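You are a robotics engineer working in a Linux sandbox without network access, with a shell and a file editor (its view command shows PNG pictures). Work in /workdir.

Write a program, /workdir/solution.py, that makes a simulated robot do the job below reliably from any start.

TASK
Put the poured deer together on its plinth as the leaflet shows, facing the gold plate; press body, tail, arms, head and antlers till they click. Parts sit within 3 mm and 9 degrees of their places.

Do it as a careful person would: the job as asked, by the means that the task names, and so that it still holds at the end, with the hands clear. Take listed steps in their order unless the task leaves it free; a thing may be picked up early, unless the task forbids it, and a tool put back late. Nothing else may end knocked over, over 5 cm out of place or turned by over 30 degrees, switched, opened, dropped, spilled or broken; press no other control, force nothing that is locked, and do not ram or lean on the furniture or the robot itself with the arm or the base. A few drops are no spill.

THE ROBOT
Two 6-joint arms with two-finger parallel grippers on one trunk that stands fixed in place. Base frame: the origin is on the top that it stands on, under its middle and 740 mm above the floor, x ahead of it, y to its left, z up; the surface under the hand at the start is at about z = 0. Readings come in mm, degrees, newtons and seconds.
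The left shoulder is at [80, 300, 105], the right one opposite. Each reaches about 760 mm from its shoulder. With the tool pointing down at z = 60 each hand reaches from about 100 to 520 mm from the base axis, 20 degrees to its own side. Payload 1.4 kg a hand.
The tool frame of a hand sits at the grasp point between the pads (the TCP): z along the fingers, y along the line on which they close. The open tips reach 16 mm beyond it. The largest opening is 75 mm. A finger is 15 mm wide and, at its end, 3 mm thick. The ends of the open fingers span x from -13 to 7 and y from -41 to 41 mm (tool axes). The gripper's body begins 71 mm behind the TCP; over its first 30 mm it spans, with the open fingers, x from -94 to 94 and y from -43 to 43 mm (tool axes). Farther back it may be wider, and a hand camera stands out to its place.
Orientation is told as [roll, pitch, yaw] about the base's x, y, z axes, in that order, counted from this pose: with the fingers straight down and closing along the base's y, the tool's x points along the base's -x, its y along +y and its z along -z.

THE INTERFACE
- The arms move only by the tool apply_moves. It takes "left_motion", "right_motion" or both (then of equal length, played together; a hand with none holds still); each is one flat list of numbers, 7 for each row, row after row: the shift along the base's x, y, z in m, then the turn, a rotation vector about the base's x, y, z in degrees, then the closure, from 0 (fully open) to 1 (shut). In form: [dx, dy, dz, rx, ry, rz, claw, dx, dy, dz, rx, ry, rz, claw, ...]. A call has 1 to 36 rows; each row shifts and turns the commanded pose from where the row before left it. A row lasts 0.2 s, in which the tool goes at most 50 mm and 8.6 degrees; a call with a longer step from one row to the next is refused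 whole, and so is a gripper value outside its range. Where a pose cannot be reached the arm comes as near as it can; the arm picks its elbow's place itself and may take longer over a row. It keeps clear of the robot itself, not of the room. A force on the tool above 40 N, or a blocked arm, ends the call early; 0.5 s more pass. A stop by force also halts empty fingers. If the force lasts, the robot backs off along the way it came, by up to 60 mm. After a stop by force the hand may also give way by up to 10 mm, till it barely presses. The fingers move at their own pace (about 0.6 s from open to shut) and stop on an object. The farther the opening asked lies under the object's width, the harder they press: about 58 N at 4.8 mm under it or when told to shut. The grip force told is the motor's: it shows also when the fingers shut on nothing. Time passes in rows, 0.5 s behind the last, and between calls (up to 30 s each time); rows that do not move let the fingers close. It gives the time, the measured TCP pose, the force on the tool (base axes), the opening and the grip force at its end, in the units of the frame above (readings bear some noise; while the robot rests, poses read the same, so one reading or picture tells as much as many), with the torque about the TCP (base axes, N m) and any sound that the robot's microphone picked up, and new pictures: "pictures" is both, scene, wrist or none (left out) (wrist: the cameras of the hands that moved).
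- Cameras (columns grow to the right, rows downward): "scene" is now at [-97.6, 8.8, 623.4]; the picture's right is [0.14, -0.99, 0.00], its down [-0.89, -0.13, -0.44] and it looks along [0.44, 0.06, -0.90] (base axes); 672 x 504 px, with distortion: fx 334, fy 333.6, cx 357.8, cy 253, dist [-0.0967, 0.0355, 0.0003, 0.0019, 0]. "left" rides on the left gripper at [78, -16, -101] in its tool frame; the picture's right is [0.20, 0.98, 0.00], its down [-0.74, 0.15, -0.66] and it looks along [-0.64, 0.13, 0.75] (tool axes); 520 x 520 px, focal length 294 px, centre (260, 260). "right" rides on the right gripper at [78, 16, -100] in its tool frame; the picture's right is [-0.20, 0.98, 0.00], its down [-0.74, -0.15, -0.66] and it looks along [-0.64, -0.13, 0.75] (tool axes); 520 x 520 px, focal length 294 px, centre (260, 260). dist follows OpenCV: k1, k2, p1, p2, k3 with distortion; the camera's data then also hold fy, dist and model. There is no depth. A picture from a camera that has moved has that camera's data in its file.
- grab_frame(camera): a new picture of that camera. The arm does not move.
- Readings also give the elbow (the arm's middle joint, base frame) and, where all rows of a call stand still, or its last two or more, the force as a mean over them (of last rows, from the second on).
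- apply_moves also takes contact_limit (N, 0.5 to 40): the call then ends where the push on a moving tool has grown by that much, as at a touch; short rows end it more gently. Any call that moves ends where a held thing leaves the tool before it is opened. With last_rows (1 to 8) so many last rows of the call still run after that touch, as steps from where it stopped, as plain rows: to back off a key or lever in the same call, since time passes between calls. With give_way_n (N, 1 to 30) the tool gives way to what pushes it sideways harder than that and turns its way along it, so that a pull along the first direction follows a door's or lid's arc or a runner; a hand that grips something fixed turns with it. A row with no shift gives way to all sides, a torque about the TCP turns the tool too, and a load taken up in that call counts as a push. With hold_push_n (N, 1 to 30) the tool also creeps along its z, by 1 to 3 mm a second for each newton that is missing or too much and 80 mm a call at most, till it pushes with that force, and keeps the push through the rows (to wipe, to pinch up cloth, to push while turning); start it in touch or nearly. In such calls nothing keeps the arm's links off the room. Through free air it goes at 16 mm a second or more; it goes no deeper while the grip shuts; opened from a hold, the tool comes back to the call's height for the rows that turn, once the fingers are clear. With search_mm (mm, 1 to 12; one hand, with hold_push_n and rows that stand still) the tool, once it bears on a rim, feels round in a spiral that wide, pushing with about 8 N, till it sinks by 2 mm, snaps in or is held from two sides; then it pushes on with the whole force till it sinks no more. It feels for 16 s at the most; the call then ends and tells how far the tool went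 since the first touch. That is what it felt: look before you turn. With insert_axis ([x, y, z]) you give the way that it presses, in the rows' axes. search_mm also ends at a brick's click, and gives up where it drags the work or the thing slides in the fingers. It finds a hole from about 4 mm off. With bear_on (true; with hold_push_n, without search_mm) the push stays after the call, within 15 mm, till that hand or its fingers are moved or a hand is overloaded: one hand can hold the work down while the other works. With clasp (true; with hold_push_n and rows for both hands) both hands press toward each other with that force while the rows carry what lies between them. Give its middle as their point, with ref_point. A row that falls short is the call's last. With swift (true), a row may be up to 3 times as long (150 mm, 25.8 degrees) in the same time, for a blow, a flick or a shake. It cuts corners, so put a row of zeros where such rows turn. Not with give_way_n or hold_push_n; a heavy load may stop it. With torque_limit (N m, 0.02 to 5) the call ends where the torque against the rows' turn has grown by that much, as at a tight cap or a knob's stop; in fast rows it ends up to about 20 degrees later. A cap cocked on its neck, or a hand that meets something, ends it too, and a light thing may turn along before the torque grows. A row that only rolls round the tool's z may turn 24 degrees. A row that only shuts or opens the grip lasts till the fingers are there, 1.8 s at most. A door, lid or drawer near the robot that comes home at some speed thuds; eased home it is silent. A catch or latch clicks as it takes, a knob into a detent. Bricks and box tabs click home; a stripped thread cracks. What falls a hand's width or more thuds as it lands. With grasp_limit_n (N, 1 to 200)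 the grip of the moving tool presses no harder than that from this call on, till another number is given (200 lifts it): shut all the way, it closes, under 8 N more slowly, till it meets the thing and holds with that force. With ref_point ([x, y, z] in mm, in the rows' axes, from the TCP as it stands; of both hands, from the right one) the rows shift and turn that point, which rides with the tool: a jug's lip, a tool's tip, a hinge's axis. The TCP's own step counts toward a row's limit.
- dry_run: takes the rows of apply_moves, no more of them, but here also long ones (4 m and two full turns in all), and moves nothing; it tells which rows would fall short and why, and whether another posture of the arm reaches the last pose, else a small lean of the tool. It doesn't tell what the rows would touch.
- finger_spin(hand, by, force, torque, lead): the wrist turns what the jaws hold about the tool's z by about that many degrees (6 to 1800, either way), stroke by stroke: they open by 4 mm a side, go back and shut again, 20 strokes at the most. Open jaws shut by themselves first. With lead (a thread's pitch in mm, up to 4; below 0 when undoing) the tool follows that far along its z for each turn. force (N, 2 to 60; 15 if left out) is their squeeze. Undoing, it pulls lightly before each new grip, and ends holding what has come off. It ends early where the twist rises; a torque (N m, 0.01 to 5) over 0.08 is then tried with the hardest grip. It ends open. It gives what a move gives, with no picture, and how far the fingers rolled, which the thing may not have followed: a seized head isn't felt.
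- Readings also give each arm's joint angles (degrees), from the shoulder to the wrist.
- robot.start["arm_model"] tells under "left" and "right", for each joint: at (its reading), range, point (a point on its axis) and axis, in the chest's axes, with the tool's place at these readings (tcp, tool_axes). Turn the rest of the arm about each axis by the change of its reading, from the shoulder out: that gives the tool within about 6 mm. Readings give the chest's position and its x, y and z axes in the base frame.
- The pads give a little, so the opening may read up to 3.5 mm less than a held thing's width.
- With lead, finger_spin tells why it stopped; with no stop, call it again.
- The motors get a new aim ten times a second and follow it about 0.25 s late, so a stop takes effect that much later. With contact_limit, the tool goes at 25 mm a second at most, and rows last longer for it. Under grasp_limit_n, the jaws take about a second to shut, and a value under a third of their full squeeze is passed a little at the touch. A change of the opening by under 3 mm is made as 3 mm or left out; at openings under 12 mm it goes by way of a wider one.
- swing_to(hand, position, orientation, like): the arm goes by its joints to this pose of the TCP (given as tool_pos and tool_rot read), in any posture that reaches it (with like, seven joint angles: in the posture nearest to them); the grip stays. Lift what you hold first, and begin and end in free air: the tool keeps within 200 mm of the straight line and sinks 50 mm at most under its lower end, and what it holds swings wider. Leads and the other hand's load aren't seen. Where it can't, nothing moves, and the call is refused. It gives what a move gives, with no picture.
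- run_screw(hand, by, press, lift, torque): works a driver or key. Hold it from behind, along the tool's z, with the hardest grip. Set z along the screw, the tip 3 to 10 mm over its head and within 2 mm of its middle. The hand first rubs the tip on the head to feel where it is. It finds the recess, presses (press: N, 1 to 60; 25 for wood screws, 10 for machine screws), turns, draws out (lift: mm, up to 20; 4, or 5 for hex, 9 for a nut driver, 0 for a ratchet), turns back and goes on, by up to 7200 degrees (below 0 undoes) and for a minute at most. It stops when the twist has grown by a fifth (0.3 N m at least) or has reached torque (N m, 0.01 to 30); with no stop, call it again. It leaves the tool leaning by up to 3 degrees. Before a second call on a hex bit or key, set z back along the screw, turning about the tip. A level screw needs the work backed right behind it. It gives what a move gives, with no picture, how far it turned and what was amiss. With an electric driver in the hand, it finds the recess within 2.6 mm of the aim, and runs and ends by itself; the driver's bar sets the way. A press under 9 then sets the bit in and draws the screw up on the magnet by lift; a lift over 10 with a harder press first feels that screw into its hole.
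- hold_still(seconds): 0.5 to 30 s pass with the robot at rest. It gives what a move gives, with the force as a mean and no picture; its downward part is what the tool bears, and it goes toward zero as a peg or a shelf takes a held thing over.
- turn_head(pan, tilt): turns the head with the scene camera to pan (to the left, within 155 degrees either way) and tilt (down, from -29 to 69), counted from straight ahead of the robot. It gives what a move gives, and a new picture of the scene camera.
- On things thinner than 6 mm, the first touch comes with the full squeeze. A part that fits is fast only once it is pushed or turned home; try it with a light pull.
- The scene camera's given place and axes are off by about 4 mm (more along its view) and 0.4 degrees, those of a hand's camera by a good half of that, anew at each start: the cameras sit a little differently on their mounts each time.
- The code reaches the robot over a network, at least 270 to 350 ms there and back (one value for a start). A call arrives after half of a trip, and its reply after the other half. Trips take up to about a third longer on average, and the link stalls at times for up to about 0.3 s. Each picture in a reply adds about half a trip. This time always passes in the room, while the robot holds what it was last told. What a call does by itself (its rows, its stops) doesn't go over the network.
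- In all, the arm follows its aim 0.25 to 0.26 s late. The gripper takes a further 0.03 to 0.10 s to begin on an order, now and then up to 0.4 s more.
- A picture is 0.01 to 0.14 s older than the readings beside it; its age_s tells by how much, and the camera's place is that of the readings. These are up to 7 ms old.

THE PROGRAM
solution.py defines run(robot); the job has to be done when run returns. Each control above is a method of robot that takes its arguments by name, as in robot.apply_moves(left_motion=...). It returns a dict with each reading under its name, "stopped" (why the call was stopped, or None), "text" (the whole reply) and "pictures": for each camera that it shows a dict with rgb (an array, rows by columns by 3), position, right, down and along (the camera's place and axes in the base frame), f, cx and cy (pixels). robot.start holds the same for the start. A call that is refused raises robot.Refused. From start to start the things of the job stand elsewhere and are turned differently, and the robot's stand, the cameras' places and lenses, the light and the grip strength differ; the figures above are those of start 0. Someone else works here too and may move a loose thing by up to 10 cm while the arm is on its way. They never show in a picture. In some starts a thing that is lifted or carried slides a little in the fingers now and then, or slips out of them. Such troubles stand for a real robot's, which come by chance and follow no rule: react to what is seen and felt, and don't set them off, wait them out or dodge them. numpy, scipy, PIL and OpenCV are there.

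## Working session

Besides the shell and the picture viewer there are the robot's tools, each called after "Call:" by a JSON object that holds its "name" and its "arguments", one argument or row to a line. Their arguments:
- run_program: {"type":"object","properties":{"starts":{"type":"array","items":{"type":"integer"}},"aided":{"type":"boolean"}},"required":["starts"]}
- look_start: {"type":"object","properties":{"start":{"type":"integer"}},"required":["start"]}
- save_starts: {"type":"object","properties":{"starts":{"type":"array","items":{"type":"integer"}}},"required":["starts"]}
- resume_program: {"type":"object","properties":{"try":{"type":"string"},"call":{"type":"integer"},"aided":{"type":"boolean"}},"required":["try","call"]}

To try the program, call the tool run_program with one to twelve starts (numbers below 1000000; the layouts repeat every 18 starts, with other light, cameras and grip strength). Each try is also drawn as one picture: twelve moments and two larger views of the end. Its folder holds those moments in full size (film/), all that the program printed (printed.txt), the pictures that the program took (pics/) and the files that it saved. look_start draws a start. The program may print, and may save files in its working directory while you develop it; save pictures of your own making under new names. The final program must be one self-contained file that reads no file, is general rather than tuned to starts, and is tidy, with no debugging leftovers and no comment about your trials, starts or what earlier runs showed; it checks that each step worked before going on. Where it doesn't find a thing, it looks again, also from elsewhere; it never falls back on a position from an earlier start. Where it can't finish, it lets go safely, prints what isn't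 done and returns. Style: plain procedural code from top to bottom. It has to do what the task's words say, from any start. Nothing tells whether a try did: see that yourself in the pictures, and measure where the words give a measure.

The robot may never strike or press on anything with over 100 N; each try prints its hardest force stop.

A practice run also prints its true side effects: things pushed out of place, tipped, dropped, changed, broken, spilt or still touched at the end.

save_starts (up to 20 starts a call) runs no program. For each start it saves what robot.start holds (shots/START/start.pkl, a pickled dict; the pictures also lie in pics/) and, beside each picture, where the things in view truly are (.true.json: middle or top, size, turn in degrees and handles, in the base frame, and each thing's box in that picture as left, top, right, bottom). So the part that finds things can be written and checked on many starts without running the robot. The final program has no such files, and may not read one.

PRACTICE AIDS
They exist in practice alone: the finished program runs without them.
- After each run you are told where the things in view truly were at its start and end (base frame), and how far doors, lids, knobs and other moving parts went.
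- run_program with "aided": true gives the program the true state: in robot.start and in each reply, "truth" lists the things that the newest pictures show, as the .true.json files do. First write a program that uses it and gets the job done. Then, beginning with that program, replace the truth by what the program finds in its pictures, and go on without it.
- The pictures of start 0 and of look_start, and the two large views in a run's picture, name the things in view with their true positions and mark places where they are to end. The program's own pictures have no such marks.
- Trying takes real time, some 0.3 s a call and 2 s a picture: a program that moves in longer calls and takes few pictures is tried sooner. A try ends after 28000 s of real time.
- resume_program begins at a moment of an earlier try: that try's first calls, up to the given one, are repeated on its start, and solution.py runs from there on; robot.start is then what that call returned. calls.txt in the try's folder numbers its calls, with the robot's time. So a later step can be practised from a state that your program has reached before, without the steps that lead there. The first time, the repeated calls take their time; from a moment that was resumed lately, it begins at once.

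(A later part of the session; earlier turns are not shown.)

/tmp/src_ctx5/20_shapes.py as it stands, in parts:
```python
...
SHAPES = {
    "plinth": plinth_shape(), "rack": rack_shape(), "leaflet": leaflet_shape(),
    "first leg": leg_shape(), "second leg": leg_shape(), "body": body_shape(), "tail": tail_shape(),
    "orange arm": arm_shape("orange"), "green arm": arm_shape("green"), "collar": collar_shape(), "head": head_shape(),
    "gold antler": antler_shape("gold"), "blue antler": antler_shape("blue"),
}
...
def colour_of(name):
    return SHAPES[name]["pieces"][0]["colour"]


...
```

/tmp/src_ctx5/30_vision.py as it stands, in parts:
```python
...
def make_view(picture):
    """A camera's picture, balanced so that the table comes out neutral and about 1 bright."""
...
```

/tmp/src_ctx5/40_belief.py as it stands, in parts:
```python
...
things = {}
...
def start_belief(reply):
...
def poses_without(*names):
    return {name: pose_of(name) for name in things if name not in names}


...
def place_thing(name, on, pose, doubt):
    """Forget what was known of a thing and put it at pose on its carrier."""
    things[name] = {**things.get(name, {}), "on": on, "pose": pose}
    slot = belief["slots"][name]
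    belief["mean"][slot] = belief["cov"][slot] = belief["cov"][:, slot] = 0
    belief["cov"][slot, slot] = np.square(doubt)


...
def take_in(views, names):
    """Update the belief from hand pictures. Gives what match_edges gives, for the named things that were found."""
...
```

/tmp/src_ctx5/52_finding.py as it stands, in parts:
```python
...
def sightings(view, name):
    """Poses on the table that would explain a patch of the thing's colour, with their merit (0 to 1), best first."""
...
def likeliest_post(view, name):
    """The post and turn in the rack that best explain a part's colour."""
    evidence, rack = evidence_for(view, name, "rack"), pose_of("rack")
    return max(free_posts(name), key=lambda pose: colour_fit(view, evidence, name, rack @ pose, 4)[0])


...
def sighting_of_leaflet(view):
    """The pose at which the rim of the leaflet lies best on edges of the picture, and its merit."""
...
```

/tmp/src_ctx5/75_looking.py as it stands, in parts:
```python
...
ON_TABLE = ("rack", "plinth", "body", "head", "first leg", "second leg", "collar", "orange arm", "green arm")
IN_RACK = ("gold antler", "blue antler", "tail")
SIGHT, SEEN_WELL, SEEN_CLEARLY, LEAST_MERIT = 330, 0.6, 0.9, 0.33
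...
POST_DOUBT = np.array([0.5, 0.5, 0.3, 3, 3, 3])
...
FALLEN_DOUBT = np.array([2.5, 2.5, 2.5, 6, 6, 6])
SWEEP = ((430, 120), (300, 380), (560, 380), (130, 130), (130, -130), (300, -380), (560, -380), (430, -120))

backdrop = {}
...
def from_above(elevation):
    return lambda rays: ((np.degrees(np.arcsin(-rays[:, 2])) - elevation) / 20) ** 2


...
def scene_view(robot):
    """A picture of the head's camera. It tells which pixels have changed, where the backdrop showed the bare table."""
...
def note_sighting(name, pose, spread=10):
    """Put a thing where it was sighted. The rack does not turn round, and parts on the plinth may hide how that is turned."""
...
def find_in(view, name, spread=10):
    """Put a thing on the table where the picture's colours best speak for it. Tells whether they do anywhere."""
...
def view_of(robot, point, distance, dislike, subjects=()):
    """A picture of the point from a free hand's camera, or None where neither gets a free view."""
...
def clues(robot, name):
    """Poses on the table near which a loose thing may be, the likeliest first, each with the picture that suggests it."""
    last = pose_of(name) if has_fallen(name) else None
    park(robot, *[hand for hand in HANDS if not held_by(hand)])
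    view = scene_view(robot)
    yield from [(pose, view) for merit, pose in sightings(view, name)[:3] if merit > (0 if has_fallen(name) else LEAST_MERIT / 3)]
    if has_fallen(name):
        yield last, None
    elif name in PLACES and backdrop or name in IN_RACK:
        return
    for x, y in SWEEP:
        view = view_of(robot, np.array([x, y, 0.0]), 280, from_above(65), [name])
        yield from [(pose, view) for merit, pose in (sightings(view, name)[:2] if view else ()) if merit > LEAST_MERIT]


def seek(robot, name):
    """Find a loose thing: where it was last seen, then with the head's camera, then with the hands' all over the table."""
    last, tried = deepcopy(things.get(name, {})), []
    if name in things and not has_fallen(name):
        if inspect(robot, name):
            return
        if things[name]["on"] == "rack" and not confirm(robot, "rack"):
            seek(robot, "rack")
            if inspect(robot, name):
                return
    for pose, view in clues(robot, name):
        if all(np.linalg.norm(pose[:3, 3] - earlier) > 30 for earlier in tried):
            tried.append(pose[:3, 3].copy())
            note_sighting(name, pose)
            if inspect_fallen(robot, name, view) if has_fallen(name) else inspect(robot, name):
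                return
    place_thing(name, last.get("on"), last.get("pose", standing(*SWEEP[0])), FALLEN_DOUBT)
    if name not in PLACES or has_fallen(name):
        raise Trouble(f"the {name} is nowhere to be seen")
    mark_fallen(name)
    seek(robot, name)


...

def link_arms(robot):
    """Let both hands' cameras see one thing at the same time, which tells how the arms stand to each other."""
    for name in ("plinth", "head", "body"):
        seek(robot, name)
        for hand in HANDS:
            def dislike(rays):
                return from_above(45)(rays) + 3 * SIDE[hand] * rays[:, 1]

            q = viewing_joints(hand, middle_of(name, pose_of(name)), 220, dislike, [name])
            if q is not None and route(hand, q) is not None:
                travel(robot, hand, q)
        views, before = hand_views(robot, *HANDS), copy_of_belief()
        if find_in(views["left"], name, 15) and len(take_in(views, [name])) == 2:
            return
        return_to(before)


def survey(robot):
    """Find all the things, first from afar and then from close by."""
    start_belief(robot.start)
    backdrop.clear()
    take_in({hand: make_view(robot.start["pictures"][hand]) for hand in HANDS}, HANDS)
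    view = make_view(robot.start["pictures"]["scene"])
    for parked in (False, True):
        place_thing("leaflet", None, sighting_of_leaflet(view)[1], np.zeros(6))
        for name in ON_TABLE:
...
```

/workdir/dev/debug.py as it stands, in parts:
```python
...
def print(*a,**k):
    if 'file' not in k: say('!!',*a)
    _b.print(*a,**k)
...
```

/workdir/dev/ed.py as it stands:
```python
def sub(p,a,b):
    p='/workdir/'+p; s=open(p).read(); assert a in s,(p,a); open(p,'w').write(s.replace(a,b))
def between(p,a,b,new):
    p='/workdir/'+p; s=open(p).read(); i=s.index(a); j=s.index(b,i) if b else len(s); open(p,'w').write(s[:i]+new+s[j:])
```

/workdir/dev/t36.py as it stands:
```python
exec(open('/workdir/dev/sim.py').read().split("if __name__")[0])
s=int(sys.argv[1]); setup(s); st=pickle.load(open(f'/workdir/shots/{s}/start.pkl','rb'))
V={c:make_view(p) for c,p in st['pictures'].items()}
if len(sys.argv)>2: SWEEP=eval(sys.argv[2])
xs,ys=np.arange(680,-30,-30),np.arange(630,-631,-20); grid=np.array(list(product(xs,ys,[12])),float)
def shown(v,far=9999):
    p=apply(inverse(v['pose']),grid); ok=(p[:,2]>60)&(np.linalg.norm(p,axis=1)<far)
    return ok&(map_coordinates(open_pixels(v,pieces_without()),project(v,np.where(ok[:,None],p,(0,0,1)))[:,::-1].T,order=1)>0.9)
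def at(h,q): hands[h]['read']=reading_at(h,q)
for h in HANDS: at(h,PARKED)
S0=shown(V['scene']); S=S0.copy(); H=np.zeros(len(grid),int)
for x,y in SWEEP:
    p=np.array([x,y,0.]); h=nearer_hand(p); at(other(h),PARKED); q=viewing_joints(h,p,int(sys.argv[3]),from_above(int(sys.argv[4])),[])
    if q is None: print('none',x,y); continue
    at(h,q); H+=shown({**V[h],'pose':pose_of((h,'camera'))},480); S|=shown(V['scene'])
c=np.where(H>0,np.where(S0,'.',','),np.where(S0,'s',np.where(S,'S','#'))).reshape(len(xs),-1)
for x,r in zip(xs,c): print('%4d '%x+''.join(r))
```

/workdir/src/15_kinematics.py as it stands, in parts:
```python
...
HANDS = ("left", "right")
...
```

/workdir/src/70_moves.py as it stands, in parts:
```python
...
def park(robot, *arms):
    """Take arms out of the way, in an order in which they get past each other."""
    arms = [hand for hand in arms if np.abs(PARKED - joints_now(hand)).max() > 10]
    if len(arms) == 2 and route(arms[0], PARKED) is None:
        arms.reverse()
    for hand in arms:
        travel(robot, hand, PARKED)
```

```bash
cd /workdir && cat dev/debug.py dev/full.py | head -150; cat runs/037_start203/out.txt | cut -c1-200 | head -80
```

```text
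# ---- development hooks
import pickle as _pickle, time as _time, copy as _copy, traceback as _tb
np.set_printoptions(precision=1, suppress=True, linewidth=200)
DBG={'calls':0,'truth':[], 'log':[], 'reply':None,'t0':_time.time()}
_out=open('out.txt','w')
def say(*a): print(f"[{DBG['calls']}]",*a,file=_out,flush=True)
import builtins as _b
def print(*a,**k):
    if 'file' not in k: say('!!',*a)
    _b.print(*a,**k)
class _Spy:
    def __init__(s,robot): s._r=robot; s.start=robot.start; s.Refused=robot.Refused
    def __getattr__(s,k):
        f=getattr(s._r,k)
        def g(**kw):
            r=f(**kw); DBG['calls']+=1
            if k=='apply_moves': DBG['reply']=r
            DBG.setdefault('moves',[]).append((DBG['calls'],k,kw,{a:b for a,b in r.items() if a not in ('pictures',)}))
            if r.get('truth'): DBG['truth']=r['truth']
            for c,p in (r.get('pictures') or {}).items(): DBG.setdefault('pics',{})[c]=(DBG['calls'],{a:(cv2.imencode('.png',b)[1] if a=='rgb' else b) for a,b in p.items()})
            extra=[l for l in r['text'].split('\n') if not l.startswith(('truth','The true','picture','left_','right_','time_s','chest','head pan','left joints','right joints','stops so far')) and l.strip()]
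            txt=' | '.join(extra).replace('the force on the tool changed by as much as was asked; the commanded pose now lies on the row\'s line, as far along as the tool got','touch')
            if k!='grab_frame' and txt : say('  ~',txt[:200])
            return r
        return g
def snapshot(): return _copy.deepcopy((things,hands,belief))
def restore(s):
    for a,b in zip((things,hands,belief),_copy.deepcopy(s)): a.clear(); a.update(b)
def short(n): return n if n in HANDS else ''.join(w[:2] for w in n.split()) if ' ' in n else n[:4]
def _slim(s):
    s[2]['cov']=s[2]['cov'].astype(np.float64); return s
def hook(name,before=None,after=None):
    f=globals()[name]
    def g(*a,**k):
        x=before(*a,**k) if before else None
        r=f(*a,**k)
        if after: after(r,x,*a,**k)
        return r
    globals()[name]=g
def _after_study(met,before,views,*a,**k):
    if DBG.get('replay') or a: return
    DBG['log'].append({'call':DBG['calls'],'pics':{h:DBG['pics'][h] for h in views},'before':before,'after':snapshot(),'truth':DBG['truth'],'met':met})
    say('look',''.join(h[0] for h in views),' '.join(f'{short(n)}:{100*s.mean():.0f}' for n,s in met.items() if len(s)))
hook('study',lambda *a,**k:snapshot(),_after_study)
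def _plan(p,t,name,shunned):
    if p is None: say('plan',name,None); return
    tilt=lambda P:int(angle_between((P@p['grasp'])[:3,2],-UP))
    say('plan',name,p['hand'],'to',p.get('to','PRESS'),round(p['cost'],1),'pad',apply(p['grasp'],(-1,0,9)).round(0),'tilt',tilt(pose_of(name)),
        tilt(pose_of(p['to'])@p['pose']) if p.get('to','left') not in HANDS else '',f'{_time.process_time()-t:.0f}s')
for _n in ('plan_carry','plan_press'): hook(_n,lambda *a:_time.process_time(),_plan)
hook('plan_shove',None,lambda p,x,name,shunned:say('plan_shove',name,p and (p['hand'],p['shift'],round(p['cost'],1))))
def _F(hand): return DBG['reply'].get(hand+'_force')
hook('lower',lambda robot,hand,goal:say('above',difference(pose_of(hand),goal(0))),lambda r,x,robot,hand,goal:say('down',difference(pose_of(hand),goal(0)),'F',_F(hand)))
hook('grip',lambda robot,hand,name,grasp,width:difference(pose_of(hand),pose_of(name)@grasp),lambda r,x,robot,hand,name,grasp,width:say('grip',name,x,round(width,1),hands[hand]['width']))
def _after_lean(r,x,robot,hand,point,before,after,rows,**k):
    say('  lean',round(float(after[1])),'F',r[0].get(hand+'_force'),'w',hands[hand]['width'],'drift',r[2],'moved',difference(pose_of(hand),DBG['p0']))
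hook('lean_on',None,_after_lean)
for _n in ('press','wiggle'): hook(_n,lambda robot,hand,name:DBG.update(p0=pose_of(hand)))
def _after_take(met,x,views,names):
    if len(names)==1 and len(views)==2 and 'link_arms' in [f.name for f in _tb.extract_stack()]:
        DBG['log'].append({'call':DBG['calls'],'pics':{h:DBG['pics'][h] for h in views},'before':x,'after':snapshot(),'truth':DBG['truth'],'met':met})
        say('link',{k:round(v.mean(),2) for k,v in met.items()})
hook('take_in',lambda *a:snapshot(),_after_take)
hook('leave',None,lambda r,x,robot,hand,name,on,c:say('left',name,'on',on,difference(things[name]['pose'],PLACES[name][1]) if name in PLACES and on==PLACES[name][0] else ''))
hook('inspect_in_rack',None,lambda r,x,robot,name:say('rack',name,r,things[name]['pose'][:3,3],turn_vector(things[name]['pose'])))
hook('seek',lambda robot,name:say('seek',name))
def _slid(r,x,views):
    for n,T in x.items():
        d=difference(things[n]['pose'],T)
        if share_of(r,n)<0.8 or np.linalg.norm(d)>6: say('held',n,'%.2f'%share_of(r,n),'moved',d)
hook('study_with_loads',lambda views:{held_by(h):things[held_by(h)]['pose'].copy() for h in views if held_by(h)},_slid)

def _scene(v,x,robot): DBG.setdefault('scenes',[]).append((DBG['calls'],snapshot(),DBG['pics']['scene'][1]))
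hook('scene_view',None,_scene)
def _pre_again(before,views,name,pose): DBG['replay']=True
def _post_again(r,x,before,views,name,pose):
    DBG['replay']=False; say('  again',name,r[0].round(2).tolist(),'up',pose_of(name)[2,:3].round(2).tolist(),'moved',difference(pose_of(name),pose))
hook('study_again',_pre_again,_post_again)
def _hv(views,x,robot,*c):
    if {'inspect_fallen','clues'}&{f.name for f in _tb.extract_stack()}:
        DBG['log'].append({'call':DBG['calls'],'pics':{h:DBG['pics'][h] for h in views},'before':snapshot(),'after':snapshot(),'truth':DBG['truth'],'met':{},'fallen':True})
hook('hand_views',None,_hv)
hook('settle_on_pose',None,lambda r,x,before,views,name:say('  settled',len(views),'fit %.2f lead %.2f'%r))
hook('bore_vote',None,lambda r,x,view,T:say('  bore %.2f'%r))
def _pre_fallen(robot,name,clue): say('clue',name,middle_of(name,pose_of(name)),None if clue is None else clue.get('hand','scene')); return _time.process_time()
def _after_fallen(r,t,robot,name,clue):
    tr=[(x['centre'],x.get('tilt'),x.get('yaw')) for x in DBG['truth'] if kind_of(name) in x['name'] and np.linalg.norm(np.array(x['centre'])-middle_of(name,pose_of(name)))<40]
    say('FALLEN',name,r,middle_of(name,pose_of(name)),'up',pose_of(name)[2,:3].round(2).tolist(),'tilt',int(angle_between(pose_of(name)[:3,2],UP)),'low',round(apply(pose_of(name),SHAPES[name]['corners'])[:,2].min(),1),things[name]['on'],'truth',tr,f'{_time.process_time()-t:.0f}s')
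hook('inspect_fallen',_pre_fallen,_after_fallen)
def dump():
    _pickle.dump(DBG['log'],open('log.pkl','wb'))
    _pickle.dump(DBG['moves'],open('moves.pkl','wb'))
    _pickle.dump(DBG.get('scenes'),open('scenes.pkl','wb'))
    say('real time',int(_time.time()-DBG['t0']),'cpu',int(_time.process_time()),'MB',__import__('resource').getrusage(0).ru_maxrss//1024)
_run=run
def run(robot):
    try: _run(_Spy(robot))
    except Exception: say(_tb.format_exc()); raise
    finally: dump()
[3] seek plinth
[5] look l plin:87 left:92
[8] link {('left', 'plinth'): np.float64(0.96), ('right', 'plinth'): np.float64(0.98)}
[8] seek rack
[11] look r right:96 goan:76 orar:100 blan:100 tail:96 rack:89
[11] look r right:96 goan:78 blan:100 orar:100 tail:100 rack:89
[11] look r right:96 blan:100 orar:100
[11] look r right:97 orar:100 goan:80 blan:100 tail:96 rack:90
[11] seek orange arm
[13] look r right:94 blan:100 orar:100 goan:100 tail:94 rack:84
[13] seek green arm
[16] look l plin:96 left:92 grar:95 orar:100
[16] seek plinth
[18] look l plin:91 left:89 head:94
[18] seek first leg
[20] look l left:93 plin:98 file:96 head:91 coll:99
[20] seek head
[22] look l left:92 head:95 plin:95 body:92
[22] look l left:92 head:60 plin:95 body:94
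[22] seek collar
[24] look l left:95 coll:100 file:92 head:87
[24] seek body
[26] look l left:95 body:99
[26] look l left:95 body:90
[26] seek second leg
[45] seek second leg
[47] clue second leg [430. 120.  18.] None
[51] FALLEN second leg False [430.  120.   10.4] up [0.0, 0.0, 1.0] tilt 0 low -7.6 None truth [] 1s
[68] !! Stopping: the second leg is nowhere to be seen.
[71] !! Not done: first leg, second leg, body, tail, orange arm, green arm, collar, head, gold antler, blue antler.
[71] real time 277 cpu 35 MB 234
```

```bash
cd /workdir && cat src/52_finding.py
```

```text
# ---------------------------------------------------------------- finding things

LOOK_ALIKE = {"gold": ("orange", "brass"), "orange": ("gold", "brass", "wood"), "pink": ("red",), "red": ("pink",),
              "teal": ("blue", "green"), "green": ("teal",), "purple": ("blue", "pink"), "blue": ("purple",), "white": ("steel",)}
EDGE_WORTH = 4  # how many mm of the right colour beside an outline an edge along it is worth


def paint(image, view, points, value, origin=(0, 0)):
    """Fill the outline of those of the points, given in the camera's frame, that lie before it."""
    points = points[points[:, 2] > 10]
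    if len(points) > 2:
        hull = cv2.convexHull((project(view, points) - origin).astype(np.float32))
        outward = hull - hull.mean(0)
        hull -= 0.5 * outward / np.maximum(np.linalg.norm(outward, axis=-1, keepdims=True), 1)
        cv2.fillConvexPoly(image, np.round(hull * 8).astype(np.int32), value, shift=3)


def open_pixels(view, covers):
    """1 where neither the robot nor one of the covers (thing, piece) is in the picture, else 0."""
    back, taken = inverse(view["pose"]), np.zeros(view["rgb"].shape[:2], np.uint8)
    poses = poses_without()
    for name, piece in covers:
        paint(taken, view, apply(back @ poses[name], SHAPES[name]["corners"][piece["index"]]), 1)
    for hand in HANDS:
        for shape, _, T in fingers_of(hand):
            corners = apply(back @ pose_of(hand) @ T, shape["corners"])
            for piece in shape["pieces"]:
                paint(taken, view, corners[piece["index"]], 1)
        for *centre, radius in np.vstack([balls_now(hand)[ON_FINGERS:], (*arm_base(hand), 50)]):
            centre = apply(back, centre)
            if centre[2] > 1.5 * radius and np.hypot(*centre[:2]) < 1.6 * centre[2]:
                size = radius * view["focal"][0] / centre[2]
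                cv2.circle(taken, tuple(np.round(project(view, centre)).astype(int).tolist()), int(size), 1, -1)
    return 1.0 - cv2.dilate(taken, np.ones((3, 3), np.uint8)).astype(np.float32)


def pieces_without(*names):
    return [(name, piece) for name in things if name not in names for piece in SHAPES[name]["pieces"]]


def has_fallen(name):
    return things.get(name, {}).get("fallen", False)


def pixels_per_mm(view, point):
    return view["focal"][0] / max(apply(inverse(view["pose"]), point)[2], 80)


def whiteness(view, reach):
    """How much each pixel is part of a colourless patch that ends, all round and within reach pixels, at an edge toward darker."""
    down, right = np.gradient(np.log(cv2.GaussianBlur(view["rgb"].min(2) + 0.1, (0, 0), 1.2)))
    reach, ends = int(reach), []
    for x, y, _ in ring(0, 1, n=12):
        ray = cv2.line(np.zeros((2 * reach + 1,) * 2, np.uint8), (reach, reach), (round(reach * (1 + x)), round(reach * (1 + y))), 1)
        ends.append(cv2.dilate(np.clip(-(x * right + y * down) / 0.016 - 0.5, 0, 1), ray))
    enclosed = np.clip(2 * np.sort(ends, axis=0)[:4].mean(0) - 0.5, 0, 1)
    return enclosed * likeness(1.4 * view["rgb"] / view["rgb"].max(2, keepdims=True), "white") * (view["rgb"].max(2) > 0.5)


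def edge_directions(image, faint):
    """Two pictures that tell the direction of an image's edges, whichever side is the brighter, and fade out at faint slopes."""
    down, right = np.gradient(np.atleast_3d(cv2.GaussianBlur(image, (0, 0), 1.0)), axis=(0, 1))
    doubled = ((right + 1j * down) ** 2).mean(2)
    doubled /= np.abs(doubled) + faint ** 2
    return np.dstack([doubled.real, doubled.imag]).astype(np.float32)


def evidence_for(view, name, ground=None):
    """For each colour of a thing, how far each pixel speaks for it (up to 0.5) or against it. Other things but the ground hide it.

    For a fallen part, only what is new in the head's picture counts, and in a hand's picture its "edges" count too.
    """
    covers, main = pieces_without(name, ground), colour_of(name)
    free = open_pixels(view, covers)
    colours = dict.fromkeys(piece["colour"] for piece in SHAPES[name]["pieces"] if piece["colour"] != "steel")
    likes = {colour: likeness(view["rgb"], colour or main) for colour in colours}
    if "white" in likes:
        eye = view["pose"][:3, 3]
        distance = min(np.linalg.norm(eye - pose_of(name if name in things else None)[:3, 3]), max(1.2 * eye[2], 260))
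        likes["white"] = whiteness(view, 26 * view["focal"][0] / distance)
    if has_fallen(name):
        likes[main] = likes[main] * view.get("changed", 1)
    evidence = {colour: free * (like - 0.5) * (1 if colour else -1) for colour, like in likes.items()}
    if has_fallen(name):
        unmistakable = open_pixels(view, [cover for cover in covers if cover[1]["colour"] in (None, main, *LOOK_ALIKE.get(main, ()))])
        evidence[main] += (1 - free) * unmistakable * np.maximum(likes[main] - 0.5, 0)
    if (has_fallen(name) or main == "white") and "changed" not in view:
        evidence["edges"] = free[..., None] * edge_directions(np.log(view["rgb"]), 0.02)
    return {colour: image.astype(np.float32) for colour, image in evidence.items()}


def colour_fit(view, evidence, name, pose, radius):
    """How well a thing at pose explains the picture's colours when shifted by up to radius pixels: gain, area, shift."""
    shape, T = SHAPES[name], inverse(view["pose"]) @ pose
    corners = apply(T, shape["corners"])
    pixels = project(view, corners)
    low, high = np.floor(pixels.min(0)).astype(int) - 2, np.ceil(pixels.max(0)).astype(int) + 3
    size = np.array(view["rgb"].shape[1::-1])
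    if corners[:, 2].min() < 20 or (high < 0).any() or (low > size).any() or (high - low).max() > 700:
        return -np.inf, 1, np.zeros(2)
    colours, eye = [colour for colour in evidence if colour != "edges"], inverse(T)[:3, 3]
    labels = np.zeros((high - low)[::-1], np.uint8)
    main = [piece for piece in shape["pieces"] if piece["colour"] == colours[0]]
    under, over = [], []
    for piece in shape["pieces"]:
        if piece["colour"] in colours[1:]:
            nearest = shape["corners"][piece["index"][np.argmin(corners[piece["index"], 2])]][None]
            enter, leave = ray_span(main[0]["planes"], eye, nearest)
            (under if enter[0] < min(leave[0], 1 - 2 / np.linalg.norm(eye)) else over).append(piece)
    for piece in under + main + over:
        paint(labels, view, corners[piece["index"]], colours.index(piece["colour"]) + 1, low)
    stencils = {colour: (labels == number + 1).astype(np.float32) for number, colour in enumerate(colours)}
    if "edges" in evidence:
        worth = EDGE_WORTH * view["focal"][0] / T[2, 3]
        stencils["edges"] = np.float32(worth / 2) * edge_directions((labels > 0).astype(np.float32), 0.3)
    gain = 0
    for colour, stencil in stencils.items():
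        window = cv2.warpAffine(evidence[colour], np.c_[np.eye(2), radius - low], tuple((high - low + 2 * radius).tolist()))
        gain = gain + cv2.matchTemplate(window, stencil, cv2.TM_CCORR)
    _, best, _, at = cv2.minMaxLoc(gain)
    return best, max((labels > 0).sum(), 1), np.array(at) - radius


def shifted_to(view, name, pose, pixel):
    """The pose slid along the table until the thing's middle shows at the pixel."""
    middle = middle_of(name, pose)
    return frame(pixel_at_height(view, pixel, middle[2]) - middle) @ pose


def fit_on_table(view, evidence, name, poses, radius):
    """The best of the poses, each slid to where it fits best: gain, area and pose."""
    fits = [(*colour_fit(view, evidence, name, pose, radius), pose) for pose in poses]
    gain, area, shift, pose = max(fits, key=lambda fit: fit[0])
    pixel = project(view, apply(inverse(view["pose"]), middle_of(name, pose)))
    return gain, area, shifted_to(view, name, pose, pixel + shift)


def turned(name, pose, angle):
    middle = middle_of(name, pose)
    return frame(middle) @ standing(0, 0, 0, angle) @ frame(-middle) @ pose


def could_lie_at(name, pose):
    """Tells whether a pose is on the table and clear of the robot's trunk and feet."""
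    x, y, _ = middle_of(name, pose)
    near_robot = min(np.hypot(x, y), np.hypot(x - 60, abs(y) - 300)) < (70 if name in PLACES else 100)
    return (-80 if has_fallen(name) else 20) < x < BOOTH[0] and abs(y) < BOOTH[1] and not near_robot


def sightings(view, name):
    """Poses on the table that would explain a patch of the thing's colour, with their merit (0 to 1), best first."""
    evidence, found = evidence_for(view, name), []
    main = evidence[colour_of(name)]
    patches = cv2.morphologyEx((main > 0.05).astype(np.uint8), cv2.MORPH_CLOSE, np.ones((3, 3), np.uint8))
    count, labels, stats, centres = cv2.connectedComponentsWithStats(patches)
    rests = [rest_pose(name, up) for up in RESTS[kind_of(name)]]
    for patch in np.argsort(-stats[1:, cv2.CC_STAT_AREA])[:12] + 1:
        first = shifted_to(view, name, rests[0], centres[patch])
        area = colour_fit(view, evidence, name, first, 0)[1]
        if not could_lie_at(name, first) or not (0.1 if has_fallen(name) else 0.25) < stats[patch, cv2.CC_STAT_AREA] / area < 6:
            continue
        radius, fits = int(0.25 * np.sqrt(area)) + 2, []
        for rest in rests:
            pose = shifted_to(view, name, rest, centres[patch])
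            for angles, within in ((range(0, 360, 60), 2 * radius), (range(0, 360, 15), radius), ((0, -4, 4, -8, 8), 3)):
                round_about = kind_of(name) == "leg" and abs(rest[2, 2]) > 0.9
                poses = [pose] if round_about else [turned(name, pose, angle) for angle in angles]
                gain, area, pose = fit_on_table(view, evidence, name, poses, within)
            for length in (30, 30, 30, 12) if name == "rack" else ():
                gain, area, pose = fit_on_table(view, evidence, name, [pose @ standing(x, 0) for x in (0, -length, length)], 4)
            unusual = rest[2, 2] < 0.99 and kind_of(name) not in PEGGED
            fits.append((gain * (1 - unusual * (0.02 if has_fallen(name) else 0.25)), area, pose))
        gain, area, pose = max(fits, key=lambda fit: fit[0])
        if could_lie_at(name, pose):
            found.append((2 * gain / max(area, (area + stats[patch, cv2.CC_STAT_AREA]) / 2), pose))
    return sorted(found, key=lambda sighting: -sighting[0])


def free_posts(name):
    """The poses in which a part can stand in the posts of the rack that hold no other part."""
    others = np.array([apply(inverse(pose_of("rack")), pose[:3, 3]) for pose in poses_without(name).values()])
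    return [pose for pose in post_poses(name) if np.linalg.norm(others - pose[:3, 3], axis=1).min() > 25]


def likeliest_post(view, name):
    """The post and turn in the rack that best explain a part's colour."""
    evidence, rack = evidence_for(view, name, "rack"), pose_of("rack")
    return max(free_posts(name), key=lambda pose: colour_fit(view, evidence, name, rack @ pose, 4)[0])


def crossing(views, pixels):
    """The point that lies nearest to the lines of sight through a pixel of each view."""
    eyes, rays = np.array([(view["pose"][:3, 3], pixel_ray(view, pixel)) for view, pixel in zip(views, pixels)]).transpose(1, 0, 2)
    across = np.eye(3) - rays[:, :, None] * rays[:, None]
    return np.linalg.lstsq(np.vstack(across), np.einsum("nij,nj->ni", across, eyes).ravel(), rcond=None)[0]


def resting_points(name, near):
    """Points on a grid about near at which the middle of a part could lie, on the table or on other things."""
    x, y = np.meshgrid(*[np.arange(-100, 101, 4) + at for at in near[:2]])
    points = np.concatenate([np.c_[x.ravel(), y.ravel(), np.full(x.size, z)] for z in range(4, 240, 4)])
    sizes = np.ptp(SHAPES[name]["corners"], axis=0)
    gaps = gaps_to_things(np.c_[points, np.zeros(len(points))][:, None], poses_without(name), sizes.max())
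    return points[(gaps > -12) & (gaps < 0.55 * sizes.max())]


def colour_shares(view, name, points, slack):
    """For each point, how much of a part's colour shows about it, or about a point up to slack mm from it (0 to 1)."""
    scale = pixels_per_mm(view, middle_of(name, pose_of(name)))
    width = np.sort(np.ptp(SHAPES[name]["corners"], axis=0))[:2].mean() * 0.8
    shares = cv2.blur(np.maximum(2 * view["evidence"][colour_of(name)], 0), (int(width * scale) | 1,) * 2)
    shares = cv2.dilate(shares, np.ones((int(2 * slack * scale) | 1,) * 2, np.uint8))
    return map_coordinates(shares, project(view, apply(inverse(view["pose"]), points))[:, ::-1].T, order=1)


def fit_in_space(views, name, R, middle, reach):
    """How well a part turned by R explains all the views when shifted by up to reach mm: gain (mm^2), R and its middle."""
    pose, gain, pixels = frame(middle, R) @ frame(-middle_of(name, np.eye(4))), 0, []
    for view in views:
        point = apply(inverse(view["pose"]), middle)
        scale = pixels_per_mm(view, middle)
        best, _, shift = colour_fit(view, view["evidence"], name, pose, int(reach * scale) + 1)
        gain += max(best, 0) / scale ** 2
        pixels.append(project(view, point) + shift)
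    return gain, R, crossing(views, pixels)


def sightings_in_space(views, name, middle):
    """The poses near the point middle, any way up, that explain several views best and are unlike each other; each with its merit."""
    chance = np.random.default_rng(0)
    turns = [about(2, yaw) @ rest_pose(name, up)[:3, :3] for up in RESTS[kind_of(name)] for yaw in range(0, 360, 15)]
    fits = [fit_in_space(views, name, R, middle, 12) for R in [*turns, *Rotation.random(600, random_state=chance).as_matrix()]]
    for keep, swing, reach in ((30, 10, 6), (18, 6, 4), (12, 3.5, 2.5), (8, 2, 2)):
        starts, fits = unlike_fits(name, fits)[:keep], []
        for _, R, middle in starts:
            fit = fit_in_space(views, name, R, middle, reach)
            for _ in range(10):
                trial = fit_in_space(views, name, turn(chance.normal(0, swing, 3)) @ fit[1], fit[2], reach)
                fit = max(fit, trial, key=lambda fit: fit[0])
            fits.append(fit)
    fits = unlike_fits(name, fits)[:5]
    return [(gain / (fits[0][0] + 1), frame(middle, R) @ frame(-middle_of(name, np.eye(4)))) for gain, R, middle in fits]


def unlike_fits(name, fits):
    """The fits, best first, without those that are turned much like a better one."""
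    kept = []
    for fit in sorted(fits, key=lambda fit: -fit[0])[:150]:
        if not any(lie_alike(name, frame(R=fit[1]), frame(R=better[1])) for better in kept):
            kept.append(fit)
    return kept


def lie_alike(name, a, b):
    step = difference(a, b)
    if kind_of(name) == "leg":
        step[3:] = angle_between(a[:3, 2], b[:3, 2]), 0, 0
    if name == "collar" and a[:3, 2] @ b[:3, 2] < 0:
        step = difference(a, b @ COLLAR_OVER)
    if name == "rack":
        step[5] = wrapped(2 * step[5]) / 2
    return np.linalg.norm(step[:3]) < 30 and np.linalg.norm(step[3:]) < 25


def bore_vote(view, T):
    """Above 0 if a picture says that the collar, taken to be at T in the camera's frame, is the other way up.

    Only its underside has a chamfer, which widens the bore there.
    """
    eye, rims = inverse(T)[:3, 3], []
    top = eye[2] > 6
    for side, radii in ((0, np.linspace(7.5, 12.5, 51)), (180, np.linspace(18.3, 13.3, 51))):
        points = radii[:, None, None] * about(2, heading(eye) + side + np.arange(-30, 31, 3))[..., 0] + (0, 0, 12 * top)
        rgb = sample(view["rgb"], project(view, apply(T, points)))
        red = np.median(rgb[..., 0] - rgb[..., 1:].mean(-1), axis=1)
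        beside, on = red[:8].mean(), red[-8:].mean()
        if on - beside < 0.2 or not 0.5 < abs(unit(eye)[2]) < 0.92:
            return 0
        rims.append(radii[-1] + (radii[0] - radii[-1]) * np.clip((red - beside) / (on - beside), 0, 1).mean())
    return np.clip(sum(rims) - 15.8 - 9.83, -0.4, 0.4) * (1 if top else -1)


def sighting_of_leaflet(view):
    """The pose at which the rim of the leaflet lies best on edges of the picture, and its merit."""
    grey = np.log(cv2.GaussianBlur(view["rgb"].mean(2), (0, 0), 1.0))
    slopes = np.dstack(np.gradient(grey)[::-1]) * open_pixels(view, pieces_without("leaflet"))[..., None]
    rim = np.vstack([np.linspace(a, b, 14)[1:-1] for a, b in zip(LEAFLET_RIM, np.roll(LEAFLET_RIM, -1, 0))])
    best, steps = np.array([600.0, 0, -90]), (np.arange(-200, 201, 6), np.arange(-480, 481, 6), np.arange(-36, 37, 2))
    for blur in (1.5, 0.5):
        strength = cv2.GaussianBlur(np.clip(np.abs(slopes) / 0.025, 0, 1).astype(np.float32), (0, 0), blur)
        spots, fits = np.array(list(product(best[0] + steps[0], best[1] + steps[1], [0]))), []
        for yaw in best[2] + steps[2]:
            points = apply(inverse(view["pose"]), spots[:, None] + rim @ about(2, yaw).T)
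            met = cv2.remap(strength, project(view, points).astype(np.float32), None, cv2.INTER_LINEAR).reshape(len(spots), 4, -1, 2)
            merit = (met[:, ::2, :, 1].mean((1, 2)) + met[:, 1::2, :, 0].mean((1, 2))) / 2
            fits.append((merit.max(), np.r_[spots[merit.argmax(), :2], yaw]))
        merit, best = max(fits, key=lambda fit: fit[0])
        steps = (np.arange(-8, 9, 2), np.arange(-8, 9, 2), np.arange(-2, 2.1, 0.5))
    return merit, standing(*best[:2], 0, best[2])
```

```bash
cd /workdir && cp -r src /tmp/src_ctx6 && python - <<'E'
exec(open('/workdir/dev/ed.py').read())
p='src/75_looking.py'
sub(p,'SWEEP = ((430, 120), (300, 380), (560, 380), (130, 130), (130, -130), (300, -380), (560, -380), (430, -120))',
'''SWEEP = ((430, 120), (560, 380), (300, 380), (110, 470), (190, 320), (110, 110),
         (110, -110), (190, -320), (110, -470), (300, -380), (560, -380), (430, -120))''')
between(p,'''    for x, y in SWEEP:
''','\n\ndef seek(','''    for x, y in SWEEP:
        close = view_of(robot, np.array([x, y, 0.0]), 200, from_above(60), [name])
        for view in (close, scene_view(robot)) if close else ():
            yield from [(pose, view) for merit, pose in sightings(view, name)[:2] if merit > LEAST_MERIT]
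''')
between(p,'def survey(robot):','    link_arms(robot)\n','''def sight_all(view):
    """Put the things where a picture of the head's camera shows them."""
    things.clear()
    place_thing("leaflet", None, sighting_of_leaflet(view)[1], np.zeros(6))
    for name in ON_TABLE:
        find_in(view, name)
    for name in IN_RACK if "rack" in things else ():
        place_thing(name, "rack", likeliest_post(view, name), POST_DOUBT)


def survey(robot):
    """Find all the things, first from afar and then from close by."""
    start_belief(robot.start)
    backdrop.clear()
    take_in({hand: make_view(robot.start["pictures"][hand]) for hand in HANDS}, HANDS)
    sight_all(make_view(robot.start["pictures"]["scene"]))
    at_first = poses_without()
    park(robot, *HANDS)
    sight_all(scene_view(robot))
    for name, (seen, pose) in product(ON_TABLE, at_first.items()):
        unclaimed = all(np.linalg.norm((pose - taken)[:3, 3]) > 30 for taken in poses_without("leaflet").values())
        if name not in things and unclaimed and SHAPES[seen] is SHAPES[name]:
            note_sighting(name, pose)
''')
E
grep -n "^SHAPES" -A16 src/20_shapes.py | head -60; grep -n "def kind_of" -A8 src/*.py; grep -n "def colour_of" -A5 src/*.py; grep -n "def start_belief" -A22 src/40_belief.py; grep -n "def poses_without" -A5 src/*.py
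```

```text
70:SHAPES = {
71-    "plinth": plinth_shape(), "rack": rack_shape(), "leaflet": leaflet_shape(),
72-    "first leg": leg_shape(), "second leg": leg_shape(), "body": body_shape(), "tail": tail_shape(),
73-    "orange arm": arm_shape("orange"), "green arm": arm_shape("green"), "collar": collar_shape(), "head": head_shape(),
74-    "gold antler": antler_shape("gold"), "blue antler": antler_shape("blue"),
75-}
76-
77-# The leaflet's steps in their order: each part, what takes it, and its place on that.
78-PLACES = {
79-    "first leg": ("plinth", standing(-17, 0, 13.6)),
80-    "second leg": ("plinth", standing(17, 0, 13.6)),
81-    "body": ("plinth", standing(0, 0, 50.7)),
82-    "tail": ("body", standing(0, 30, 15.85)),
83-    "orange arm": ("body", standing(24, 0, 49)),
84-    "green arm": ("body", standing(-24, 0, 49, 180)),
85-    "collar": ("body", standing(0, 0, 49)),
86-    "head": ("body", standing(0, 0, 61)),
src/20_shapes.py:110:def kind_of(name):
src/20_shapes.py-111-    return name.split()[-1]
src/20_shapes.py-112-
src/20_shapes.py-113-
src/20_shapes.py-114-def colour_of(name):
src/20_shapes.py-115-    return SHAPES[name]["pieces"][0]["colour"]
src/20_shapes.py-116-
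src/20_shapes.py-117-
src/20_shapes.py-118-def middle_of(name, pose):
src/20_shapes.py:114:def colour_of(name):
src/20_shapes.py-115-    return SHAPES[name]["pieces"][0]["colour"]
src/20_shapes.py-116-
src/20_shapes.py-117-
src/20_shapes.py-118-def middle_of(name, pose):
src/20_shapes.py-119-    corners = apply(pose, SHAPES[name]["corners"])
16:def start_belief(reply):
17-    things.clear()
18-    slots = np.arange(2 * len(ARM_DOUBT) + 6 * len(SHAPES))
19-    belief["mean"], belief["cov"] = np.zeros(len(slots)), np.eye(len(slots))
20-    for number, hand in enumerate(HANDS):
21-        slot = slots[number * len(ARM_DOUBT):][:len(ARM_DOUBT)]
22-        read = read_pose(reply, hand)
23-        mount = inverse(read) @ make_view(reply["pictures"][hand])["pose"]
24-        hands[hand] = {"slot": slot, "read": read, "looked": read, "mount": mount,
25-                       "width": reply[hand + "_grip_width"], "closure": 0.0}
26-        belief["mean"][slot[SAG]] = USUAL_SAG
27-        belief["cov"][slot, slot] = ARM_DOUBT ** 2
28-    belief["slots"] = dict(zip(SHAPES, slots[2 * len(ARM_DOUBT):].reshape(-1, 6)))
29-    belief["clicks"] = 0
30-
31-
32-def copy_of_belief():
33-    return deepcopy((things, hands, belief))
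34-
35-
36-def return_to(copy):
37-    for now, then in zip((things, hands, belief), deepcopy(copy)):
38-        now.clear()
src/40_belief.py:89:def poses_without(*names):
src/40_belief.py-90-    return {name: pose_of(name) for name in things if name not in names}
src/40_belief.py-91-
src/40_belief.py-92-
src/40_belief.py-93-def bottom_of(name):
src/40_belief.py-94-    """The thing that carries the named one and is carried by no other thing."""
```

```bash
cd /workdir && export OMP_NUM_THREADS=1 OPENBLAS_NUM_THREADS=1 && python - <<'E'
exec(open('/workdir/dev/ed.py').read())
sub('src/75_looking.py','SHAPES[seen] is SHAPES[name]','colour_of(seen) == colour_of(name)')
import glob
exec(''.join(open(f).read() for f in sorted(glob.glob('src/*.py'))))
print({n:colour_of(n) for n in SHAPES})
E
python dev/t36.py 5 "((430, 120), (560, 380), (300, 380), (110, 470), (190, 320), (110, 110),(110, -110), (190, -320), (110, -470), (300, -380), (560, -380), (430, -120))" 200 60
```

```text
{'plinth': 'black', 'rack': 'wood', 'leaflet': None, 'first leg': 'purple', 'second leg': 'purple', 'body': 'teal', 'tail': 'white', 'orange arm': 'orange', 'green arm': 'green', 'collar': 'red', 'head': 'pink', 'gold antler': 'gold', 'blue antler': 'blue'}
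 680 ssssss......,,,,###,,,,############,,,ssssssss.........sssss.,,,
 650 sssssss......,,,,,,,,##############,,.....ssss.........s.....,,#
 620 sssssss......,,,,,,,################,......sss...............,,#
 590 sssssss.......,,,,##################,......sss...............,##
 560 sssssss.......,,,###################,......sss...............,##
 530 sssssss........,#####################.....ssss...............###
 500 ssssss.........######,,,,,,,,,,,,,,,......ss................s###
 470 ssssss..............s.................................ss..sss###
 440 ssssss.....................................................s####
 410 sssss....,#,...............................................s####
 380 ..sss....,####....,.........................................,###
 350 ....s.....####....##ss.s##,.....s...........................####
 320 ...........,,.....###s######...ssss.....ss.,................,,,,
 290 ...................sss######....sss#ss.####,.s.............s##,,
 260 ,,,.................s..####,.....ss#########..s...........ss####
 230 ,,,,,,..........................s#########.................s##,,
 200 ,,,,,,,.............,.........,..,####,.....................,,,,
 170 ,,,,,,,,,,,,,...##..##.......##...,.................,,,,,,,,,,,,
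 140 ,,,,,,,,,##,,,,,............................s...,,,,,,,,,,,,,,,,
 110 S,,,,,,,,,,,,,,,,#sss......................sss.,,,,,,,,,,,,,,,,,
  80 SSSS,,,,,,,,,#####ssss....................sssss#,,,,,,,,,,,,,,,,
  50 ,,,,,,,,,,,,#####ssssss.......s..........ssssss##,,,,,,,,,,,,,##
  20 ,,,,,,,,,,,Ssssssssssss.................sssssssssss..,,,,,,,,,##
 -10 ,,,,,,,,,,Sssssssssssss................sssssssssssss...,,,,,,,,,
```

```bash
cd /workdir && for r in 036_start182 037_start204; do echo == $r; awk '/plan collar/{f=1} /plan gold antler/{f=0} f' runs/$r/out.txt | cut -c1-190 | tail -48; done
```

```text
== 036_start182
[412] held head 0.74 moved [ 0.  -0.   0.   0.1  0.1 -0.1]
[414] look l body:83 head:75 plin:98 file:59 grar:95
[414] look l body:78 head:77 plin:98 file:59 grar:97
[414] held head 0.77 moved [-0.  -0.1  0.2  0.4  0.2  0.1]
[414] above [ 0.2  0.5  2.7 -0.3  0.1 -0.1]
[415]   ~ stopped in row 6 (left hand): touch
[415] down [-1.1  0.9 -0.8 -0.3  0.1 -0. ] F [1.0, 0.0, 0.2]
[416] look l body:94 head:73 plin:98 file:59 grar:97
[416] held head 0.73 moved [ 0.  -0.   0.  -0.   0.1  0. ]
[419] look l head:87 left:95 plin:99 body:67 grar:94 file:50 tail:100
[419] left head on None 
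[419] plan head left to body 0.4 pad [ 0. -5. 15.] tilt 9 10 0s
[422] look l left:91 head:88
[424] look l left:84 head:83
[427] look l head:80 left:80
[428] grip head [-0.1  0.1  1.  -0.1 -0.2  0.2] 53.1 50.5
[430] look l head:78
[430] held head 0.78 moved [-0.2  0.4 -1.1  0.3 -0.2  0. ]
[430] plan head left to body 0.3 pad [ 0. -4. 15.] tilt 9 9 0s
[432] look l sele:80 head:56 plin:92 orar:86 body:71 coll:82 tail:73
[432] held head 0.56 moved [ 0.2  0.1 -0.  -0.3  0.2  0.1]
[437] look lr file:89 grar:83 head:66 plin:93 orar:86 body:78 coll:82 tail:81 sele:90 right:93
[437] held head 0.66 moved [ 0.   0.   0.2 -0.2  0.2 -0.3]
[437] above [ 0.4  0.6 14.7  0.2  0.1  0.3]
[438]   ~ stopped in row 8 (left hand): touch
[438] down [-0.8  0.8  9.3 -0.  -0.   0.3] F [0.7, 0.7, -1.1]
[439]   lean 6 F [0.6, -0.5, 6.0] w 50.4 drift [ 0.3  0.5 -0.6] moved [ 0.3  0.7 -0.9 -0.1  0.5 -0. ]
[440]   lean 6 F [-1.0, -0.6, 4.9] w 50.4 drift [ 0.4  0.6 -0.9] moved [ 0.3  0.7 -1.2 -0.1  0.6  2.2]
[441]   lean 6 F [-0.7, 0.3, 3.9] w 50.4 drift [ 0.4  0.7 -0.9] moved [ 0.2  0.7 -1.2 -0.1  0.7  3.4]
[442]   lean 6 F [-0.3, -0.7, 4.0] w 50.4 drift [ 0.4  0.5 -0.9] moved [ 0.3  0.6 -1.2 -0.2  0.7  2. ]
[443]   lean 6 F [-0.6, 0.1, 4.9] w 50.4 drift [ 0.1 -0.1 -1.1] moved [ 0.3  0.2 -1.4 -0.4  0.7 -1. ]
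[444]   lean 6 F [-0.6, 0.5, 6.3] w 50.4 drift [-0.1 -0.1 -1.1] moved [ 0.4  0.3 -1.4 -0.4  0.7 -3.8]
[445]   lean 6 F [1.1, 0.0, 4.7] w 50.4 drift [ 0.2  0.4 -1.1] moved [ 0.5  0.6 -1.4 -0.1  0.6 -2.4]
[446]   lean 6 F [-0.5, 0.4, 5.2] w 50.4 drift [ 0.3  0.3 -1.2] moved [ 0.3  0.3 -1.5  0.1  0.8  1.1]
[447]   lean 6 F [-0.2, -1.2, 5.2] w 50.4 drift [-0.  -0.  -1.2] moved [ 0.1  0.1 -1.5 -0.1  0.8  0.2]
[448]   lean 0 F [0.1, 0.5, 0.4] w 50.4 drift [-0.1 -0.3 -0.1] moved [ 0.2 -0.2 -1.3 -0.2  0.7 -0.1]
[448] above [0. 0. 8. 0. 0. 0.]
[449]   ~ stopped in row 5 (left hand): touch
[449] down [-0.3  0.3  7.9 -0.2 -0.6  0.1] F [0.8, 0.3, -1.1]
[451]   lean 12 F [0.7, 0.9, 10.3] w 50.2 drift [ 0.3  0.1 -0.9] moved [ 0.3  0.6 -1.6  0.2  0.6 -0.2]
[452]   lean 17 F [-0.4, -0.6, 14.7] w 50.2 drift [ 0.4  0.5 -1. ] moved [ 0.4  1.1 -2.9  0.2  0.9 -0.1]
[453]   lean 22 F [-0.1, -1.0, 21.0] w 50.2 drift [ 0.7  0.4 -1. ] moved [ 0.4  1.1 -4.2  0.2  0.7 -0.1]
[454]   ~ heard: snap
[454]   lean 27 F [0.7, 0.5, 21.5] w 50.2 drift [ 0.1 -0.2 -5.1] moved [-0.1  0.5 -9.6  0.5  1.3 -0.1]
[455]   lean 2 F [0.1, -0.3, 1.9] w 50.2 drift [ 0.1 -0.1  1.5] moved [ 0.5  0.2 -6.7  0.   0.5 -0.3]
[456] look l sele:76 coll:81 head:62 left:96 plin:86 orar:90 body:73 tail:68
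[459] look l sele:75 left:90 head:86 plin:94 orar:85 body:67 tail:78
[459] left head on body [ 0.3 -0.1  0.1  0.8 -1.9  0.6]
== 037_start204
[320] plan collar right to body 1.6 pad [-0.  0. 10.] tilt 7 7 0s
[322] look r sele:100 plin:92 body:85 orar:99 coll:97 grar:100 tail:97
[324] look r grar:94 orar:100 body:90 plin:89 coll:99 tail:100 sele:96
[327] look lr left:91 body:87 plin:97 coll:96 grar:91 orar:100 goan:87 file:89 blan:97 sele:97 rack:88 tail:100
[331] look lr left:90 body:88 plin:98 coll:94 grar:94 orar:99 goan:89 file:92 blan:100 sele:96 rack:83 tail:98
[337] look lr left:91 body:87 plin:98 coll:96 grar:94 orar:100 goan:92 file:94 blan:100 sele:93 rack:84 tail:100
[337] above [-0.6  0.1 25.8 -0.1 -0.1  0.1]
[339]   ~ stopped in row 15 (right hand): touch
[339] down [-0.1 -0.5  0.6  0.7 -0.5  0.2] F [0.0, -0.1, -0.1]
[340] look lr left:92 body:88 plin:98 grar:92 coll:96 goan:97 file:86 orar:100 blan:97 sele:95 rack:84 tail:98
[343] look lr left:92 right:91 body:86 plin:97 grar:92 coll:95 orar:99 goan:95 file:92 blan:97 sele:96 rack:84 tail:95
[343] left collar on body [ 0.2 -0.2  0.3  0.1  0.9  1. ]
[344] plan head left to body 0.5 pad [ 0. -5. 15.] tilt 20 20 0s
[348] look l left:94 head:95
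[350] look l left:94 head:97
[353] look l head:84 left:86
[357] grip head [ 0.1  0.1 -0.3 -0.2 -0.   0. ] 53.1 50.7
[359] look l head:88
[359] plan head left to body 0.2 pad [ 2. -4. 16.] tilt 20 20 0s
[361] look l file:100 head:81 plin:99 body:87 grar:93 coll:97 tail:100 orar:88
[363] look l head:85 plin:97 grar:96 body:83 coll:100 tail:96 file:100
[366] look lr rack:98 head:80 plin:96 grar:99 right:84 body:91 coll:89 tail:97 file:95 orar:91 sele:95
[366] held head 0.80 moved [-0.1 -0.   0.2 -0.1 -0.1  0. ]
[366] above [-0.4 -0.8 15.  -0.1 -0.1  0.2]
[367]   ~ stopped in row 13 (left hand): touch
[367] down [-0.5 -0.   8.5 -0.3 -0.5  0.3] F [0.3, -0.1, -1.4]
[368]   lean 6 F [-0.8, -0.9, 7.4] w 50.7 drift [ 0.1 -0.2 -1. ] moved [ 0.2  0.1 -1.8  0.4  0.2 -0.2]
[369]   lean 6 F [0.0, 2.0, 5.6] w 50.7 drift [-0.2 -0.2 -1.3] moved [-0.3  0.  -2.2  0.6  0.   1.6]
[370]   lean 6 F [0.9, -0.1, 4.8] w 50.7 drift [-1.   0.3 -1.3] moved [-1.3  0.4 -2.2  0.8 -0.3  3.7]
[371]   lean 6 F [-0.6, 0.3, 5.6] w 50.7 drift [-0.6  0.4 -1.5] moved [-0.8  0.5 -2.3  0.9 -0.2  2.1]
[372]   lean 6 F [-0.2, -0.2, 3.4] w 50.7 drift [ 0.   0.9 -1.6] moved [ 0.2  1.  -2.3  1.   0.2 -0.5]
[373]   lean 6 F [-1.0, 0.4, 5.4] w 50.7 drift [-0.7  1.1 -1.8] moved [-0.   1.2 -2.4  1.1  0.6 -4.3]
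[374]   lean 6 F [0.1, -0.7, 6.5] w 50.7 drift [-0.9  1.  -1.8] moved [-0.5  1.1 -2.4  0.9  0.4 -2.5]
[375]   lean 6 F [0.7, -0.9, 6.1] w 50.7 drift [-0.7  1.4 -2. ] moved [-0.7  1.5 -2.8  0.8  0.1  0.8]
[376]   lean 0 F [0.5, 1.4, -1.3] w 50.7 drift [-1.6  1.6 -0.1] moved [-1.7  1.5 -2.1  0.4 -0.2  1.9]
[376] above [0.  0.  6.4 0.  0.  0. ]
[377]   ~ stopped in row 5 (left hand): touch
[377] down [ 0.4  0.3  6.5 -0.3 -0.2 -0.2] F [0.5, -0.8, -0.6]
[379]   lean 12 F [0.7, -1.1, 12.1] w 50.7 drift [ 0.1  0.2 -0.6] moved [-0.   1.  -2.3  0.5 -0.1 -0. ]
[380]   lean 17 F [-1.2, 0.9, 16.3] w 50.7 drift [-0.5  1.1 -0.9] moved [-0.5  2.  -3.9  1.1 -0.   0. ]
[381]   lean 22 F [0.0, -1.2, 21.3] w 50.7 drift [-0.8  2.7 -2.1] moved [-0.8  3.9 -6.6  1.6  0.1  0. ]
[382]   lean 27 F [-0.4, -0.6, 26.9] w 50.7 drift [-1.5  2.4 -4.3] moved [ -1.4   3.8 -11.5   2.2   0.4  -0.1]
[383]   ~ heard: snap
[383]   lean 31 F [1.6, -2.2, 31.4] w 50.7 drift [-1.4  2.6 -3.3] moved [ -1.3   4.5 -15.4   2.1   0.3  -0.3]
[384]   lean 2 F [-0.5, 0.4, 2.1] w 50.7 drift [-0.2  0.1  4.1] moved [-0.2  0.5 -6.7 -0.2 -0.2 -0.3]
[385] look l head:81 left:70 plin:92 grar:97 body:83 coll:66 file:97 tail:100
[388] look l left:83 head:90 plin:95 grar:97 body:88 coll:81 file:96 tail:100
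[388] left head on body [-0.2 -0.1  0.2  1.1  0.9  1.1]
```

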